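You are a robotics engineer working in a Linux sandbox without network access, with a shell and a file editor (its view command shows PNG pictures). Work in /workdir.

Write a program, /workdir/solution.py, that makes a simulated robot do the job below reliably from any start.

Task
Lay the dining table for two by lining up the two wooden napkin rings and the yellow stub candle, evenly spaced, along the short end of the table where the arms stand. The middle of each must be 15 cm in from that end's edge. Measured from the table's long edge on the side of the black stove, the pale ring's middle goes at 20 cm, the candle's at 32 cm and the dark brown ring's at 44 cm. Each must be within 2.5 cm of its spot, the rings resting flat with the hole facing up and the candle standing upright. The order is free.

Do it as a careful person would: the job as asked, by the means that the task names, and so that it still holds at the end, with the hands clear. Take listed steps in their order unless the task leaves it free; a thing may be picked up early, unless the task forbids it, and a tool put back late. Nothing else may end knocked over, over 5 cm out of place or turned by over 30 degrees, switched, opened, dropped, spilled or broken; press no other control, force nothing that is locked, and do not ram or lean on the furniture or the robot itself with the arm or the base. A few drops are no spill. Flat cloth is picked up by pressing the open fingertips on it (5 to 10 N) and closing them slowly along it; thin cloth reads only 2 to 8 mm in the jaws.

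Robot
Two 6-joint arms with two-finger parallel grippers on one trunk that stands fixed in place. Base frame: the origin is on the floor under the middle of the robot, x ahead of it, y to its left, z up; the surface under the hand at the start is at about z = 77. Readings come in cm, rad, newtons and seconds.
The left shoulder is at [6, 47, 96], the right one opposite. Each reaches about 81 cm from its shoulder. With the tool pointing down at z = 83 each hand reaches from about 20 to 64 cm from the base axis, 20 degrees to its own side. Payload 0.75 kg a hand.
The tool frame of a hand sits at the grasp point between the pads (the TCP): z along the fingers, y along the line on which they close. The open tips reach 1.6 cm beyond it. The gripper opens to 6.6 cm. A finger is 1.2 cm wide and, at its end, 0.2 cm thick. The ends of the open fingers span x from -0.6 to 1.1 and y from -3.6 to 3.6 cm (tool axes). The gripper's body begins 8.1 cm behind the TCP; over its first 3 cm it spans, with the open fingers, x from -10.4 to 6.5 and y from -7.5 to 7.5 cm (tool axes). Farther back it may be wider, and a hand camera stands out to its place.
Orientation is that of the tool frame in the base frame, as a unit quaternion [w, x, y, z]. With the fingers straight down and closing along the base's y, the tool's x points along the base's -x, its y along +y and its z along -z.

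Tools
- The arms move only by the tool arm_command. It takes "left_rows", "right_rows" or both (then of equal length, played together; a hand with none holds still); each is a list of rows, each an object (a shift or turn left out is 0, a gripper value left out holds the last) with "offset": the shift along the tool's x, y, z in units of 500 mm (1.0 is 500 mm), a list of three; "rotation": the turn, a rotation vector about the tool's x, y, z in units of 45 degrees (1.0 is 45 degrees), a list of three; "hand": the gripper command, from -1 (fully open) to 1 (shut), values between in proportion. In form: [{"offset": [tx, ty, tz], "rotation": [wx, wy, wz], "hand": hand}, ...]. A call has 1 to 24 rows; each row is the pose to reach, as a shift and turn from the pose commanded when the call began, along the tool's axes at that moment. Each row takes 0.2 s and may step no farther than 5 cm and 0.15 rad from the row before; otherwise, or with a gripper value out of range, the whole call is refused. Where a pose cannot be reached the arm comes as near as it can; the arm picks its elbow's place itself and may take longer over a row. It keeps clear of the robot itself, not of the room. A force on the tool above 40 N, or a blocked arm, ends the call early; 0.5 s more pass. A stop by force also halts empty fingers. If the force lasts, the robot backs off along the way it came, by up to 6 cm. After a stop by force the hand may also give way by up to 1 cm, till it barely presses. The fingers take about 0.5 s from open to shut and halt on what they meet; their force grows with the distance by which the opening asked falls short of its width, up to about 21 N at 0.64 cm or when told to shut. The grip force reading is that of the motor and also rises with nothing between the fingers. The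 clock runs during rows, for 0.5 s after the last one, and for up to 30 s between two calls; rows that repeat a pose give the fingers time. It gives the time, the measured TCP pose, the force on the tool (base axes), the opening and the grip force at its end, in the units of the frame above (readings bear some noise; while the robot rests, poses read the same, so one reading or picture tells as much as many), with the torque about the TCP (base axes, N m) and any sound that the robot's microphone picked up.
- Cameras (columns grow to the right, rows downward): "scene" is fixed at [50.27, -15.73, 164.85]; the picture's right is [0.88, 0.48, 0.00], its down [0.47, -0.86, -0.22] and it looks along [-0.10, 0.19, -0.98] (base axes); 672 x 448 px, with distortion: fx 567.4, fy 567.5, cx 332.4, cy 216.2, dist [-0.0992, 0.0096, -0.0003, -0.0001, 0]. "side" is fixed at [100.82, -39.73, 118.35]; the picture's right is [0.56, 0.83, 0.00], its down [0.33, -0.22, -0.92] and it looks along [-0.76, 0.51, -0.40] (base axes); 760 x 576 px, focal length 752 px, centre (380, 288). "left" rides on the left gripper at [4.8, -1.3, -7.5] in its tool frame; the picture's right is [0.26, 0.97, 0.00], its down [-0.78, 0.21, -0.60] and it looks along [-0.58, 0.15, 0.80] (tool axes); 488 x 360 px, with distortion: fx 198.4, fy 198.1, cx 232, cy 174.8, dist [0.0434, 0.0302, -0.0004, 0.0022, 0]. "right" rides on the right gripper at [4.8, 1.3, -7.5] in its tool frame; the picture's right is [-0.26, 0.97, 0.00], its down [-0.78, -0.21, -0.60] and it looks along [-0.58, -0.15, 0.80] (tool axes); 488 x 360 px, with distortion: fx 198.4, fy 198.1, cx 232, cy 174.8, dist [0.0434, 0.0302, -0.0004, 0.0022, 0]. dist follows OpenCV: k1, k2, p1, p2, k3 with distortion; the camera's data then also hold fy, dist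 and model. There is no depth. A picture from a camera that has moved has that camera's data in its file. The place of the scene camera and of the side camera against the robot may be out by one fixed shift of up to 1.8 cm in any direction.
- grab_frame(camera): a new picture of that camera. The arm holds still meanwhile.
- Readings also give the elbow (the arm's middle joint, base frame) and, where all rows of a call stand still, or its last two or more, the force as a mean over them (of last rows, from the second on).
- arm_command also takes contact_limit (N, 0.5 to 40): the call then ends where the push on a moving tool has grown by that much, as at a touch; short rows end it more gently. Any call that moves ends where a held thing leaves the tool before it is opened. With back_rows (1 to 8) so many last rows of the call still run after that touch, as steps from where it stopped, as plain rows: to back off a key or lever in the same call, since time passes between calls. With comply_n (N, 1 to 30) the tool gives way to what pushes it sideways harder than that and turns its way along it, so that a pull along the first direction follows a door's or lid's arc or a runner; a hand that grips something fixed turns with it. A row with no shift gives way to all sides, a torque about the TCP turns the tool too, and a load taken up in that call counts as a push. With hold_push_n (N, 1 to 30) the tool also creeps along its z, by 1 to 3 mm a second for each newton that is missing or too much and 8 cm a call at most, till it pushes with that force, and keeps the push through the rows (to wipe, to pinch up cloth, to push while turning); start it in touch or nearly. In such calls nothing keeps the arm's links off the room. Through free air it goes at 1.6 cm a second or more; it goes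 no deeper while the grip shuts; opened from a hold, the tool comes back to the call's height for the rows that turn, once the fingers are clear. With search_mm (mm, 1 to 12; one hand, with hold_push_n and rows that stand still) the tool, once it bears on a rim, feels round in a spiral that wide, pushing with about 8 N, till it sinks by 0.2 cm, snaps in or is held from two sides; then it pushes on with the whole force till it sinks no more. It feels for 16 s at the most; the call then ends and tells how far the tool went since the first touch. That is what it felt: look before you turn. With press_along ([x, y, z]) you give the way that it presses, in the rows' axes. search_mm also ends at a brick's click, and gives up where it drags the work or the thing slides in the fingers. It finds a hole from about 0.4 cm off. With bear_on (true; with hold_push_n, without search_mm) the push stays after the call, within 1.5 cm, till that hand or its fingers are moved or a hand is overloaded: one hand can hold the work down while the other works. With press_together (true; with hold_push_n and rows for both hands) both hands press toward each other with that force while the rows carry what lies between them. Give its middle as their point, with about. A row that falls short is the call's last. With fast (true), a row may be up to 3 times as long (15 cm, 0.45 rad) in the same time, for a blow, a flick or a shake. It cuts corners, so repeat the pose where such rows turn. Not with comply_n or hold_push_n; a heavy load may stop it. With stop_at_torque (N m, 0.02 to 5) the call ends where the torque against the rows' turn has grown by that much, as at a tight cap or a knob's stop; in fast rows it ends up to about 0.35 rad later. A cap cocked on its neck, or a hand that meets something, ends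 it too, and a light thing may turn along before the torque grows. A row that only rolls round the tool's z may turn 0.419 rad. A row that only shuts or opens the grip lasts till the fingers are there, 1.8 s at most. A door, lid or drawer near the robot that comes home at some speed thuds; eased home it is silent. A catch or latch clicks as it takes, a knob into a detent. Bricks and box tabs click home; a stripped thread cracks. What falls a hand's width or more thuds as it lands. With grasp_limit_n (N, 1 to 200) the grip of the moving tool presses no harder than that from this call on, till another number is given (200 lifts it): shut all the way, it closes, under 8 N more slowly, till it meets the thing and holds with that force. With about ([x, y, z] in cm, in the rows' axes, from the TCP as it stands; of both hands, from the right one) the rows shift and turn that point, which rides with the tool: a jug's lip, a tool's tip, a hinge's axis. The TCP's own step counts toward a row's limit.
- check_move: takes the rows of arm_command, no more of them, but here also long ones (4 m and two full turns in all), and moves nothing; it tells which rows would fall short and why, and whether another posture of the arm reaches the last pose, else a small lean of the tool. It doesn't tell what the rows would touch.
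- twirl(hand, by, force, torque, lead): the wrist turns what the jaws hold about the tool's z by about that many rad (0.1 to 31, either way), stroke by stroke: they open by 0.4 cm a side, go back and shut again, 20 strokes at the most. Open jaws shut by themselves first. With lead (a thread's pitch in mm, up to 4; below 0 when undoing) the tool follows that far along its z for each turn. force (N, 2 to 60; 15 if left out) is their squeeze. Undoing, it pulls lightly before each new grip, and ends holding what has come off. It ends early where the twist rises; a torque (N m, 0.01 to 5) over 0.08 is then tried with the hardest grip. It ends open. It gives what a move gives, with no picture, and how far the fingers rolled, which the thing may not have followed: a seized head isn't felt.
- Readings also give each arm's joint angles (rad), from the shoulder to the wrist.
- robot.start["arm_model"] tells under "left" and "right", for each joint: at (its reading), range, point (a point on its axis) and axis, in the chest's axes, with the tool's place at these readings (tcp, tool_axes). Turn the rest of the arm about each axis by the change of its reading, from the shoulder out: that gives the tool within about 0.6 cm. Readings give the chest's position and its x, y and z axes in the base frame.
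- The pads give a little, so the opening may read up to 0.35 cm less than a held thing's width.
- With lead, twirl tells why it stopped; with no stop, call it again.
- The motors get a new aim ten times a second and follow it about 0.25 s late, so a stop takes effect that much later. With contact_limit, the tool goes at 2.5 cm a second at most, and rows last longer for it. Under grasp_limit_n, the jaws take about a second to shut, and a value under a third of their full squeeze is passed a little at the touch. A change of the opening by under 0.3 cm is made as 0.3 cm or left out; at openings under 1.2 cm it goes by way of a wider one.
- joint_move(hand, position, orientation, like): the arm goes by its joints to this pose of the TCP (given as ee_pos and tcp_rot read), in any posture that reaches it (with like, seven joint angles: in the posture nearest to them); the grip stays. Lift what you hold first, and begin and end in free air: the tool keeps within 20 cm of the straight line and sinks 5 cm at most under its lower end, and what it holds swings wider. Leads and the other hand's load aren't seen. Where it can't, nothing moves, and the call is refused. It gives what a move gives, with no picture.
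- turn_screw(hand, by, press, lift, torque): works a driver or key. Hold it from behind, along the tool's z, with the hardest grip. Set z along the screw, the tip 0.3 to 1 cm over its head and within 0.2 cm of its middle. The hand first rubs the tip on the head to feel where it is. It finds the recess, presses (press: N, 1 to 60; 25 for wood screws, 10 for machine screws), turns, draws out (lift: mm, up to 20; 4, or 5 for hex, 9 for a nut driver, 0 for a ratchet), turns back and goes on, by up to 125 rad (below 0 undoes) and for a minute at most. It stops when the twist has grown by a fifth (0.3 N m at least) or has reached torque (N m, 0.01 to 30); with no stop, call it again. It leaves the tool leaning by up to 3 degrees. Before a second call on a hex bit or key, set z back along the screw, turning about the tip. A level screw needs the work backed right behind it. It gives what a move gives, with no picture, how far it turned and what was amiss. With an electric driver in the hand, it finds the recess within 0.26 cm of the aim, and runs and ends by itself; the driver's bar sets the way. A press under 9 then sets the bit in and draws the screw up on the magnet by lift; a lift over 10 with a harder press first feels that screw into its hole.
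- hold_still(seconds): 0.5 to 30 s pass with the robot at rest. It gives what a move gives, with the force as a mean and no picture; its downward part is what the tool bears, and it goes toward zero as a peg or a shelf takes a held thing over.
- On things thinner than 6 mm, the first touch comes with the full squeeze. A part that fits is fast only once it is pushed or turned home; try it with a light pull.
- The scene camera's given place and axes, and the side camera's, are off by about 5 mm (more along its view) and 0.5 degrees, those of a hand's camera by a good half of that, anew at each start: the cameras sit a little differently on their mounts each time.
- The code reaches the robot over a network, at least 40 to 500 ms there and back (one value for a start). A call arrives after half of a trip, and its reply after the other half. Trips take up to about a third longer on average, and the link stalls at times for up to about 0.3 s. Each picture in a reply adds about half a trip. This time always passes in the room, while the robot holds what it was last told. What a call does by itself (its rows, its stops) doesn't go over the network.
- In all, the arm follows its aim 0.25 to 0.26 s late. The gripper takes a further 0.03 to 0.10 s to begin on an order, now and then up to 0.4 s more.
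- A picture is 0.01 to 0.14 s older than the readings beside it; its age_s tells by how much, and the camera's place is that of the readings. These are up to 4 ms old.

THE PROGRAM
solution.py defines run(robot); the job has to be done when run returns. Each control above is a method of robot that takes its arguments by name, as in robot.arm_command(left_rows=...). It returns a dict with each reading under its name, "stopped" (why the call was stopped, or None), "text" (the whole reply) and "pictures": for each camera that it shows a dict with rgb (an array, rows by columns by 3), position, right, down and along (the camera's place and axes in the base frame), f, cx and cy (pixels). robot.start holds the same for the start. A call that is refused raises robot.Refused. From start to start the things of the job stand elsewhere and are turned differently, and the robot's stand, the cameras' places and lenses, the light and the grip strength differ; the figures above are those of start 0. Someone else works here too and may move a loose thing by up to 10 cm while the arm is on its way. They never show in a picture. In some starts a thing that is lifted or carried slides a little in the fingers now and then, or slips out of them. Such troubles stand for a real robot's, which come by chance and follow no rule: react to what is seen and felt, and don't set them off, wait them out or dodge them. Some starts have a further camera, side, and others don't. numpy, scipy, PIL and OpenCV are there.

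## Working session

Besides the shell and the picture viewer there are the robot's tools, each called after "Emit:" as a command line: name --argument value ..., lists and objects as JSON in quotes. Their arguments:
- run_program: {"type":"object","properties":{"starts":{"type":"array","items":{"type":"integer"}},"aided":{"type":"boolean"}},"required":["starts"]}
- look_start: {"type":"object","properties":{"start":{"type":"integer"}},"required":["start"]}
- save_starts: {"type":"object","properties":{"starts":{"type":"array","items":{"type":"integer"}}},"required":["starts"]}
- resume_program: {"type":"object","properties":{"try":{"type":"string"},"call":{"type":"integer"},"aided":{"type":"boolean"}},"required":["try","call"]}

Start 0 reads:
time_s: 0.0
left_ee_pos: [32.54, 14.03, 102.55]
left_tcp_rot: [-0.003, 0.001, 1.0, 0.004]
left_ft_force: [0.4, -0.1, 0.1]
left_ft_torque: [0.04, 0.02, -0.02]
left_opening: 6.6
left_grip_force: 0.1
left_joint angles: [0.894, 0.229, 0.0, 1.388, 0.0, 1.538, 0.892]
left_elbow: [13.89, 37.21, 123.9]
right_ee_pos: [35.38, -22.38, 105.35]
right_tcp_rot: [-0.004, -0.001, 1.0, -0.004]
right_ft_force: [-0.3, -0.4, 0.3]
right_ft_torque: [0.03, 0.04, -0.02]
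right_opening: 6.6
right_grip_force: 0.1
right_joint angles: [0.698, 0.087, 0.0, 1.484, 0.0, 1.581, 0.696]
right_elbow: [12.59, -41.51, 125.4]
chest position: [0.01, 0.02, 96.0]
chest axes: [[1.0, 0.0, 0.0], [0.0, 1.0, 0.0], [0.0, 0.0, 1.0]]
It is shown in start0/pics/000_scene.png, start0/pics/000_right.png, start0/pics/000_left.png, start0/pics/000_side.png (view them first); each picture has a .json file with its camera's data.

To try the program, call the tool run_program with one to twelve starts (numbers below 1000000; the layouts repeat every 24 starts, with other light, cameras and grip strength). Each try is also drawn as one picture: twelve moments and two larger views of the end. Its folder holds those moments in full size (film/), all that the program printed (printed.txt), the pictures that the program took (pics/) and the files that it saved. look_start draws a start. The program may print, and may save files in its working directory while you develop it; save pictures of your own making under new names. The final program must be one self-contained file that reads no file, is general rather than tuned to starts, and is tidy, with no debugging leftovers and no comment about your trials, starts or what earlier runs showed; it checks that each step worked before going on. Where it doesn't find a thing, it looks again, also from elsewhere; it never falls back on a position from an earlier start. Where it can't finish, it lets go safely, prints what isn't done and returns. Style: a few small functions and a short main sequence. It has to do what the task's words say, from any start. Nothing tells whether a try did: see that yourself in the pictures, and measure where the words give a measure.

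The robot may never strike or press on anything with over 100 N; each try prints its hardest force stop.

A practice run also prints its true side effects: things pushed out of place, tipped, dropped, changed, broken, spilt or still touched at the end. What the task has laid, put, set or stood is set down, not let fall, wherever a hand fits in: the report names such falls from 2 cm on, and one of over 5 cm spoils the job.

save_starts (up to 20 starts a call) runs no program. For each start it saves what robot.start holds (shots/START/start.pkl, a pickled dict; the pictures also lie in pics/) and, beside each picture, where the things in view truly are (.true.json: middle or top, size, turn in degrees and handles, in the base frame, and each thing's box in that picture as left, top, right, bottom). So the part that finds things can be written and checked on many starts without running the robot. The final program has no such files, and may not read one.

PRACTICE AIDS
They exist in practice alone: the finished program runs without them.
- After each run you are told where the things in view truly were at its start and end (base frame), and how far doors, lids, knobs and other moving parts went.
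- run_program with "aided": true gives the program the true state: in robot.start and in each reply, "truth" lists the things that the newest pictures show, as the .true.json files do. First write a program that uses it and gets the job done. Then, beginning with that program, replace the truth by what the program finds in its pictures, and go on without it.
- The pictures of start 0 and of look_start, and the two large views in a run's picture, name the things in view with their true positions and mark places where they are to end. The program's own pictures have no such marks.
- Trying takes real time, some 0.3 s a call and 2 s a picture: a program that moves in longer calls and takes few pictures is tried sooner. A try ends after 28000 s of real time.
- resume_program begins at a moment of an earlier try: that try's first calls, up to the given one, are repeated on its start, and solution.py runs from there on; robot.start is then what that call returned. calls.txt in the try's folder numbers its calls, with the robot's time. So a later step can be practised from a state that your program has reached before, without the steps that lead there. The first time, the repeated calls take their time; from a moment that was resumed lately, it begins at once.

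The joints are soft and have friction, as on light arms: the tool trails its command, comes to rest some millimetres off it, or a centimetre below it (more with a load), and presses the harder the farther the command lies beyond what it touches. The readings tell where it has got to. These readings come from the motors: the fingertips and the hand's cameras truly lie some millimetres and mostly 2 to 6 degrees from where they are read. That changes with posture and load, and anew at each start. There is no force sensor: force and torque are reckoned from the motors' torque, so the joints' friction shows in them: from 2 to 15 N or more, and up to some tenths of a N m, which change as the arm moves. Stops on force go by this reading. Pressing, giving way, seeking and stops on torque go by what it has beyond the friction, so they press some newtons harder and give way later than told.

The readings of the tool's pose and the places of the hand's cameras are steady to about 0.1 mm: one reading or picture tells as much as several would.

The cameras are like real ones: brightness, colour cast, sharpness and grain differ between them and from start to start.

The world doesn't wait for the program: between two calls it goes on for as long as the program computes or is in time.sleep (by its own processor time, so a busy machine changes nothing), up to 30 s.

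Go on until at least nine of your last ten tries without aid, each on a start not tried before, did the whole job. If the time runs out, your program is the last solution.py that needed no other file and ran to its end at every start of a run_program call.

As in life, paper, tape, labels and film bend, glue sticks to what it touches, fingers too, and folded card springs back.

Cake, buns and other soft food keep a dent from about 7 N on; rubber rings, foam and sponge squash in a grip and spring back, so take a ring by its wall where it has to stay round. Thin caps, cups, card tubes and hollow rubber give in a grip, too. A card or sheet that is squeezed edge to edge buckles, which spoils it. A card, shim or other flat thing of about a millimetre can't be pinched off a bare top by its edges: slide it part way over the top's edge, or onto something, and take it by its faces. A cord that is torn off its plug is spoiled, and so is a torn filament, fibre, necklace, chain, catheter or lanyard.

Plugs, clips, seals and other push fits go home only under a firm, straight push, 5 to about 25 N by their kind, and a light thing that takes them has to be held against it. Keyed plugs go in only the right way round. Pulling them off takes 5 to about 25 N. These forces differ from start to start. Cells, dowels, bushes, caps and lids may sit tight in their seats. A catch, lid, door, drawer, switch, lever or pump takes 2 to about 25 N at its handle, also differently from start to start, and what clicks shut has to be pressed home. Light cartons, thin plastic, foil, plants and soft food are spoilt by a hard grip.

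```bash
cd /workdir; ls -laR . | head -50; cat start0/pics/*.json; nproc; free -g; python3 -c "import cv2, scipy, numpy, sys; print(cv2.__version__, scipy.__version__, numpy.__version__, sys.version)"
```

```text
.:
total 16
drwxr-xr-x  4 agent agent 4096 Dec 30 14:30 .
drwxr-xr-x 22 root  root  4096 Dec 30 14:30 ..
drwxr-xr-x  2 agent agent 4096 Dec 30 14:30 pics
drwxr-xr-x  3 agent agent 4096 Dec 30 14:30 start0

./pics:
total 8
drwxr-xr-x 2 agent agent 4096 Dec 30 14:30 .
drwxr-xr-x 4 agent agent 4096 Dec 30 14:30 ..

./start0:
total 12
drwxr-xr-x 3 agent agent 4096 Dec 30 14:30 .
drwxr-xr-x 4 agent agent 4096 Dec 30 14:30 ..
drwxr-xr-x 2 agent agent 4096 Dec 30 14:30 pics

./start0/pics:
total 1584
drwxr-xr-x 2 agent agent   4096 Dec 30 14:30 .
drwxr-xr-x 3 agent agent   4096 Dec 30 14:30 ..
-rw-r--r-- 1 agent agent    273 Jan  1  1970 000_left.json
-rw-r--r-- 1 agent agent 271308 Jan  1  1970 000_left.png
-rw-r--r-- 1 agent agent    275 Jan  1  1970 000_right.json
-rw-r--r-- 1 agent agent 243126 Jan  1  1970 000_right.png
-rw-r--r-- 1 agent agent    276 Jan  1  1970 000_scene.json
-rw-r--r-- 1 agent agent 454365 Jan  1  1970 000_scene.png
-rw-r--r-- 1 agent agent    197 Jan  1  1970 000_side.json
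-rw-r--r-- 1 agent agent 622321 Jan  1  1970 000_side.png
{"position": [27.82, 12.73, 110.05], "right": [-0.2535, 0.9673, 0.0117], "down": [0.7802, 0.1973, 0.5937], "along": [0.5719, 0.1596, -0.8046], "f": 198.4, "cx": 232.0, "cy": 174.8, "fy": 198.1, "dist": [0.0434, 0.0302, -0.0004, 0.0022, 0], "model": "radial", "age_s": 0.03}{"position": [30.54, -20.99, 112.74], "right": [0.2561, 0.9666, -0.0074], "down": [0.7807, -0.2023, 0.5913], "along": [0.57, -0.1572, -0.8065], "f": 198.4, "cx": 232.0, "cy": 174.8, "fy": 198.1, "dist": [0.0434, 0.0302, -0.0004, 0.0022, 0], "model": "radial", "age_s": 0.036}{"position": [50.27, -15.73, 164.85], "right": [0.8789, 0.4771, 0.0], "down": [0.4654, -0.8574, -0.2198], "along": [-0.1049, 0.1932, -0.9755], "f": 567.4, "cx": 332.4, "cy": 216.2, "fy": 567.5, "dist": [-0.0992, 0.0096, -0.0003, -0.0001, 0], "model": "radial", "age_s": 0.053}{"position": [100.82, -39.73, 118.35], "right": [0.5561, 0.8311, 0.0], "down": [0.3305, -0.2211, -0.9175], "along": [-0.7626, 0.5102, -0.3976], "f": 752.0, "cx": 380.0, "cy": 288.0, "age_s": 0.091}2
               total        used        free      shared  buff/cache   available
Mem:               3           0           3           0           0           3
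Swap:              0           0           0
4.12.0 1.16.1 2.3.5 3.13.15 (main, Aug  5 2026, 12:25:43) [GCC 15.3.0]
```

View /workdir/start0/pics/000_scene.png

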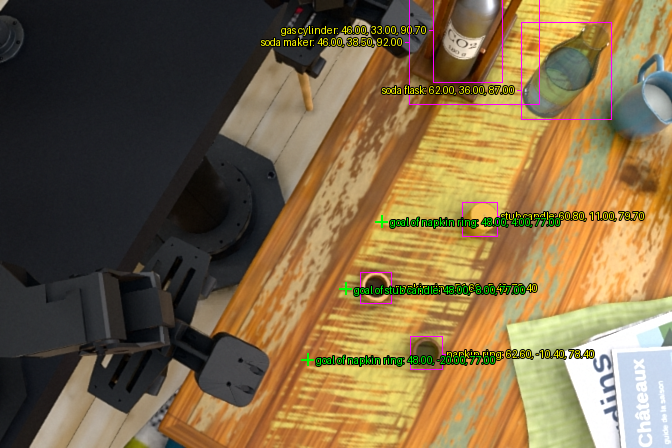

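View /workdir/start0/pics/000_right.png

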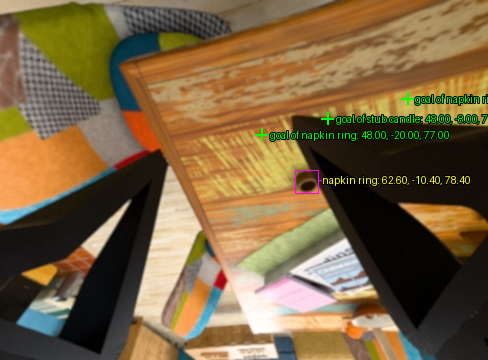

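View /workdir/start0/pics/000_left.png

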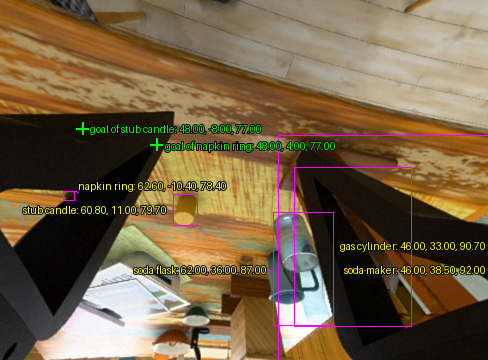

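View /workdir/start0/pics/000_side.png

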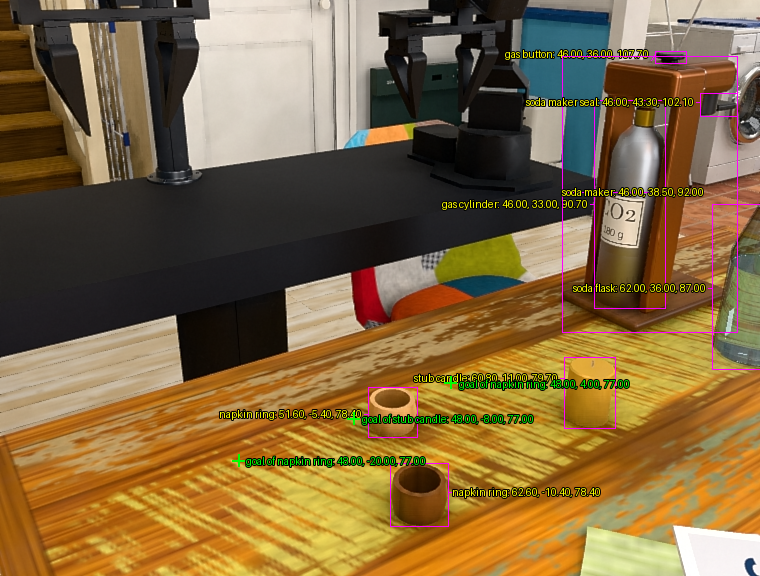

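Emit:
save_starts --starts '[0,1,2,3,4,5,6,7,8,9,10,11,12,13,14,15,16,17,18,19]'

```text
shots/0: start.pkl, pics/000_scene.true.json, pics/000_right.true.json, pics/000_left.true.json, pics/000_side.true.json
shots/1: start.pkl, pics/000_scene.true.json, pics/000_right.true.json, pics/000_left.true.json, pics/000_side.true.json
start 2: the simulator could not run this start; take another
shots/3: start.pkl, pics/000_scene.true.json, pics/000_right.true.json, pics/000_left.true.json, pics/000_side.true.json
shots/4: start.pkl, pics/000_scene.true.json, pics/000_right.true.json, pics/000_left.true.json, pics/000_side.true.json
shots/5: start.pkl, pics/000_scene.true.json, pics/000_right.true.json, pics/000_left.true.json, pics/000_side.true.json
shots/6: start.pkl, pics/000_scene.true.json, pics/000_right.true.json, pics/000_left.true.json, pics/000_side.true.json
shots/7: start.pkl, pics/000_scene.true.json, pics/000_right.true.json, pics/000_left.true.json, pics/000_side.true.json
shots/8: start.pkl, pics/000_scene.true.json, pics/000_right.true.json, pics/000_left.true.json, pics/000_side.true.json
shots/9: start.pkl, pics/000_scene.true.json, pics/000_right.true.json, pics/000_left.true.json, pics/000_side.true.json
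shots/10: start.pkl, pics/000_scene.true.json, pics/000_right.true.json, pics/000_left.true.json, pics/000_side.true.json
shots/11: start.pkl, pics/000_scene.true.json, pics/000_right.true.json, pics/000_left.true.json, pics/000_side.true.json
shots/12: start.pkl, pics/000_scene.true.json, pics/000_right.true.json, pics/000_left.true.json, pics/000_side.true.json
shots/13: start.pkl, pics/000_scene.true.json, pics/000_right.true.json, pics/000_left.true.json, pics/000_side.true.json
shots/14: start.pkl, pics/000_scene.true.json, pics/000_right.true.json, pics/000_left.true.json, pics/000_side.true.json
shots/15: start.pkl, pics/000_scene.true.json, pics/000_right.true.json, pics/000_left.true.json, pics/000_side.true.json
shots/16: start.pkl, pics/000_scene.true.json, pics/000_right.true.json, pics/000_left.true.json, pics/000_side.true.json
shots/17: start.pkl, pics/000_scene.true.json, pics/000_right.true.json, pics/000_left.true.json, pics/000_side.true.json
shots/18: start.pkl, pics/000_scene.true.json, pics/000_right.true.json, pics/000_left.true.json, pics/000_side.true.json
shots/19: start.pkl, pics/000_scene.true.json, pics/000_right.true.json, pics/000_left.true.json, pics/000_side.true.json
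```

```bash
cd /workdir; ls shots/0 shots/0/pics; cat shots/0/pics/000_scene.true.json; echo; python3 -c "
import pickle, numpy as np, pprint
d=pickle.load(open('shots/0/start.pkl','rb'))
for k,v in d.items():
    if k=='pictures':
        for c,p in v.items(): print(c,{a:(b if a!='rgb' else b.shape) for a,b in p.items()})
    else: print(k, v)
"
```

```text
shots/0:
pics
start.pkl

shots/0/pics:
000_left.json
000_left.png
000_left.true.json
000_right.json
000_right.png
000_right.true.json
000_scene.json
000_scene.png
000_scene.true.json
000_side.json
000_side.png
000_side.true.json
{"time_s": 0.0, "things": [{"name": "napkin ring", "centre": [51.6, -5.4, 78.4], "size": [4.4, 4.9, 2.8], "yaw": 119.0, "tilt": 0, "foot_top_z": [77.0, 79.8], "box": [360, 272, 391, 303]}, {"name": "dining table", "top": [105.0, 18.0, 77.0], "size": [111.0, 140.0], "yaw": 90.0}, {"name": "stub candle", "centre": [60.8, 11.0, 79.7], "size": [4.2, 4.0, 5.5], "yaw": 0.0, "tilt": 0, "foot_top_z": [77.0, 82.5], "box": [462, 202, 497, 236]}, {"name": "napkin ring", "centre": [62.6, -10.4, 78.4], "size": [4.4, 4.9, 2.8], "yaw": 167.0, "tilt": 0, "foot_top_z": [77.0, 79.8], "box": [410, 336, 442, 369]}, {"name": "gas button", "centre": [46.0, 36.0, 107.7], "handles": [[46.0, 36.0, 108.0]], "moves": "slides", "axis": [0.0, 0.0, -1.0], "now": -0.0, "shut_open": [0.0, 0.4]}, {"name": "gas cylinder", "centre": [46.0, 33.0, 90.7], "size": [6.0, 6.0, 24.6], "yaw": 0.0, "tilt": 0, "foot_top_z": [78.4, 103.0], "box": [433, -23, 502, 82]}, {"name": "soda maker", "centre": [46.0, 38.5, 92.0], "size": [12.0, 19.0, 30.0], "yaw": -180.0, "tilt": 0, "foot_top_z": [77.0, 107.0], "box": [409, -27, 539, 104]}, {"name": "soda maker seal", "centre": [46.0, 43.3, 102.1], "handles": [[46.0, 46.6, 101.4]], "moves": "slides",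 "axis": [0.0, 0.0, -1.0], "now": 0.0, "shut_open": [0.0, 2.2]}, {"name": "soda flask", "centre": [62.0, 36.0, 87.0], "size": [7.6, 7.3, 20.0], "yaw": 90.0, "tilt": 0, "foot_top_z": [77.0, 97.0], "box": [521, 22, 611, 119]}]}
stopped None
text time_s: 0.0
left_ee_pos: [32.54, 14.03, 102.55]
left_tcp_rot: [-0.003, 0.001, 1.0, 0.004]
left_ft_force: [0.4, -0.1, 0.1]
left_ft_torque: [0.04, 0.02, -0.02]
left_opening: 6.6
left_grip_force: 0.1
left_joint angles: [0.894, 0.229, 0.0, 1.388, 0.0, 1.538, 0.892]
left_elbow: [13.89, 37.21, 123.9]
right_ee_pos: [35.38, -22.38, 105.35]
right_tcp_rot: [-0.004, -0.001, 1.0, -0.004]
right_ft_force: [-0.3, -0.4, 0.3]
right_ft_torque: [0.03, 0.04, -0.02]
right_opening: 6.6
right_grip_force: 0.1
right_joint angles: [0.698, 0.087, 0.0, 1.484, 0.0, 1.581, 0.696]
right_elbow: [12.59, -41.51, 125.4]
chest position: [0.01, 0.02, 96.0]
chest axes: [[1.0, 0.0, 0.0], [0.0, 1.0, 0.0], [0.0, 0.0, 1.0]]
time_s 0.0
left_ee_pos [32.54, 14.03, 102.55]
left_tcp_rot [-0.003, 0.001, 1.0, 0.004]
left_ft_force [0.4, -0.1, 0.1]
left_ft_torque [0.04, 0.02, -0.02]
left_opening 6.6
left_grip_force 0.1
left_joint angles [0.894, 0.229, 0.0, 1.388, 0.0, 1.538, 0.892]
left_elbow [13.89, 37.21, 123.9]
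right_ee_pos [35.38, -22.38, 105.35]
right_tcp_rot [-0.004, -0.001, 1.0, -0.004]
right_ft_force [-0.3, -0.4, 0.3]
right_ft_torque [0.03, 0.04, -0.02]
right_opening 6.6
right_grip_force 0.1
right_joint angles [0.698, 0.087, 0.0, 1.484, 0.0, 1.581, 0.696]
right_elbow [12.59, -41.51, 125.4]
chest position [0.01, 0.02, 96.0]
chest axes [[1.0, 0.0, 0.0], [0.0, 1.0, 0.0], [0.0, 0.0, 1.0]]
scene {'position': array([ 50.27, -15.73, 164.85]), 'right': array([0.8789, 0.4771, 0.    ]), 'down': array([ 0.4654, -0.8574, -0.2198]), 'along': array([-0.1049,  0.1932, -0.9755]), 'f': 567.4, 'cx': 332.4, 'cy': 216.2, 'fy': 567.5, 'dist': array([-0.0992,  0.0096, -0.0003, -0.0001,  0.    ]), 'model': 'radial', 'age_s': 0.053, 'rgb': (448, 672, 3)}
right {'position': array([ 30.54, -20.99, 112.74]), 'right': array([ 0.2561,  0.9666, -0.0074]), 'down': array([ 0.7807, -0.2023,  0.5913]), 'along': array([ 0.57  , -0.1572, -0.8065]), 'f': 198.4, 'cx': 232.0, 'cy': 174.8, 'fy': 198.1, 'dist': array([ 0.0434,  0.0302, -0.0004,  0.0022,  0.    ]), 'model': 'radial', 'age_s': 0.036, 'rgb': (360, 488, 3)}
left {'position': array([ 27.82,  12.73, 110.05]), 'right': array([-0.2535,  0.9673,  0.0117]), 'down': array([0.7802, 0.1973, 0.5937]), 'along': array([ 0.5719,  0.1596, -0.8046]), 'f': 198.4, 'cx': 232.0, 'cy': 174.8, 'fy': 198.1, 'dist': array([ 0.0434,  0.0302, -0.0004,  0.0022,  0.    ]), 'model': 'radial', 'age_s': 0.03, 'rgb': (360, 488, 3)}
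side {'position': array([100.82, -39.73, 118.35]), 'right': array([0.5561, 0.8311, 0.    ]), 'down': array([ 0.3305, -0.2211, -0.9175]), 'along': array([-0.7626,  0.5102, -0.3976]), 'f': 752.0, 'cx': 380.0, 'cy': 288.0, 'age_s': 0.091, 'rgb': (576, 760, 3)}
arm_model {'left': {'at': [0.89361, 0.22777, 0.0, 1.38789, -0.00035, 1.53711, 0.89134], 'range': [[-3.05433, 3.05433], [-1.81514, 1.22173], [0.0, 0.0], [0.03491, 3.10669], [-3.05433, 3.05433], [-1.8326, 2.19911], [-3.05433, 3.05433]], 'point': [[6.0, 47.0, -4.8], [6.0, 47.0, 0.0], [6.0, 47.0, 0.0], [13.88, 37.2, 27.88], [26.4, 21.63, 26.98], [32.66, 13.84, 26.53], [32.59, 13.94, 16.06]], 'axis': [[0.0, 0.0, -1.0], [0.7793, 0.6267, 0.0], [0.0, 0.0, 0.0], [0.7793, 0.6267, 0.0], [-0.626, 0.7785, 0.045], [0.7793, 0.6266, 0.0003], [0.0068, -0.009, 0.9999]], 'slides': [False, False, False, False, False, False, False], 'tcp': [32.53, 14.02, 6.56], 'tool_axes': [[-1.0, 0.0014, 0.006], [0.0014, 1.0, 0.009], [-0.006, 0.009, -0.9999]]}, 'right': {'at': [0.69778, 0.08779, 0.0, 1.48405, 0.0, 1.58109, 0.69604], 'range': [[-3.05433, 3.05433], [-1.81514, 1.22173], [0.0, 0.0], [0.03491, 3.10669], [-3.05433, 3.05433], [-1.8326, 2.19911], [-3.05433, 3.05433]], 'point': [[6.0, -47.0, -4.81], [6.0, -47.0, 0.0], [6.0, -47.0, 0.0], [12.56, -41.5, 29.36], [27.89, -28.65, 29.34], [35.55, -22.22, 29.33], [35.46, -22.3, 18.85]], 'axis': [[0.0, 0.0, 1.0], [-0.6426, 0.7662, 0.0], [0.0, 0.0, 0.0], [-0.6426, 0.7662, 0.0], [0.7662, 0.6426, -0.0012], [-0.6426, 0.7662, 0.0], [-0.0088, -0.0073, -0.9999]], 'slides': [False, False, False, False, False, False, False], 'tcp': [35.38, -22.37, 9.35], 'tool_axes': [[-1.0, -0.001, 0.008], [-0.0011, 1.0, -0.0073], [-0.008, -0.0073, -0.9999]]}}
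```

Emit:
save_starts --starts '[20,21,22,23,24,25,26,27,28,29,30,31,32,33,34,35,36,37,38,39]'

```text
shots/20: start.pkl, pics/000_scene.true.json, pics/000_right.true.json, pics/000_left.true.json, pics/000_side.true.json
shots/21: start.pkl, pics/000_scene.true.json, pics/000_right.true.json, pics/000_left.true.json, pics/000_side.true.json
shots/22: start.pkl, pics/000_scene.true.json, pics/000_right.true.json, pics/000_left.true.json, pics/000_side.true.json
shots/23: start.pkl, pics/000_scene.true.json, pics/000_right.true.json, pics/000_left.true.json, pics/000_side.true.json
shots/24: start.pkl, pics/000_scene.true.json, pics/000_right.true.json, pics/000_left.true.json, pics/000_side.true.json
shots/25: start.pkl, pics/000_scene.true.json, pics/000_right.true.json, pics/000_left.true.json, pics/000_side.true.json
shots/26: start.pkl, pics/000_scene.true.json, pics/000_right.true.json, pics/000_left.true.json, pics/000_side.true.json
shots/27: start.pkl, pics/000_scene.true.json, pics/000_right.true.json, pics/000_left.true.json, pics/000_side.true.json
shots/28: start.pkl, pics/000_scene.true.json, pics/000_right.true.json, pics/000_left.true.json, pics/000_side.true.json
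shots/29: start.pkl, pics/000_scene.true.json, pics/000_right.true.json, pics/000_left.true.json, pics/000_side.true.json
start 30: the simulator could not run this start; take another
shots/31: start.pkl, pics/000_scene.true.json, pics/000_right.true.json, pics/000_left.true.json, pics/000_side.true.json
shots/32: start.pkl, pics/000_scene.true.json, pics/000_right.true.json, pics/000_left.true.json, pics/000_side.true.json
shots/33: start.pkl, pics/000_scene.true.json, pics/000_right.true.json, pics/000_left.true.json, pics/000_side.true.json
shots/34: start.pkl, pics/000_scene.true.json, pics/000_right.true.json, pics/000_left.true.json, pics/000_side.true.json
shots/35: start.pkl, pics/000_scene.true.json, pics/000_right.true.json, pics/000_left.true.json, pics/000_side.true.json
shots/36: start.pkl, pics/000_scene.true.json, pics/000_right.true.json, pics/000_left.true.json, pics/000_side.true.json
shots/37: start.pkl, pics/000_scene.true.json, pics/000_right.true.json, pics/000_left.true.json, pics/000_side.true.json
shots/38: start.pkl, pics/000_scene.true.json, pics/000_right.true.json, pics/000_left.true.json, pics/000_side.true.json
shots/39: start.pkl, pics/000_scene.true.json, pics/000_right.true.json, pics/000_left.true.json, pics/000_side.true.json
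```

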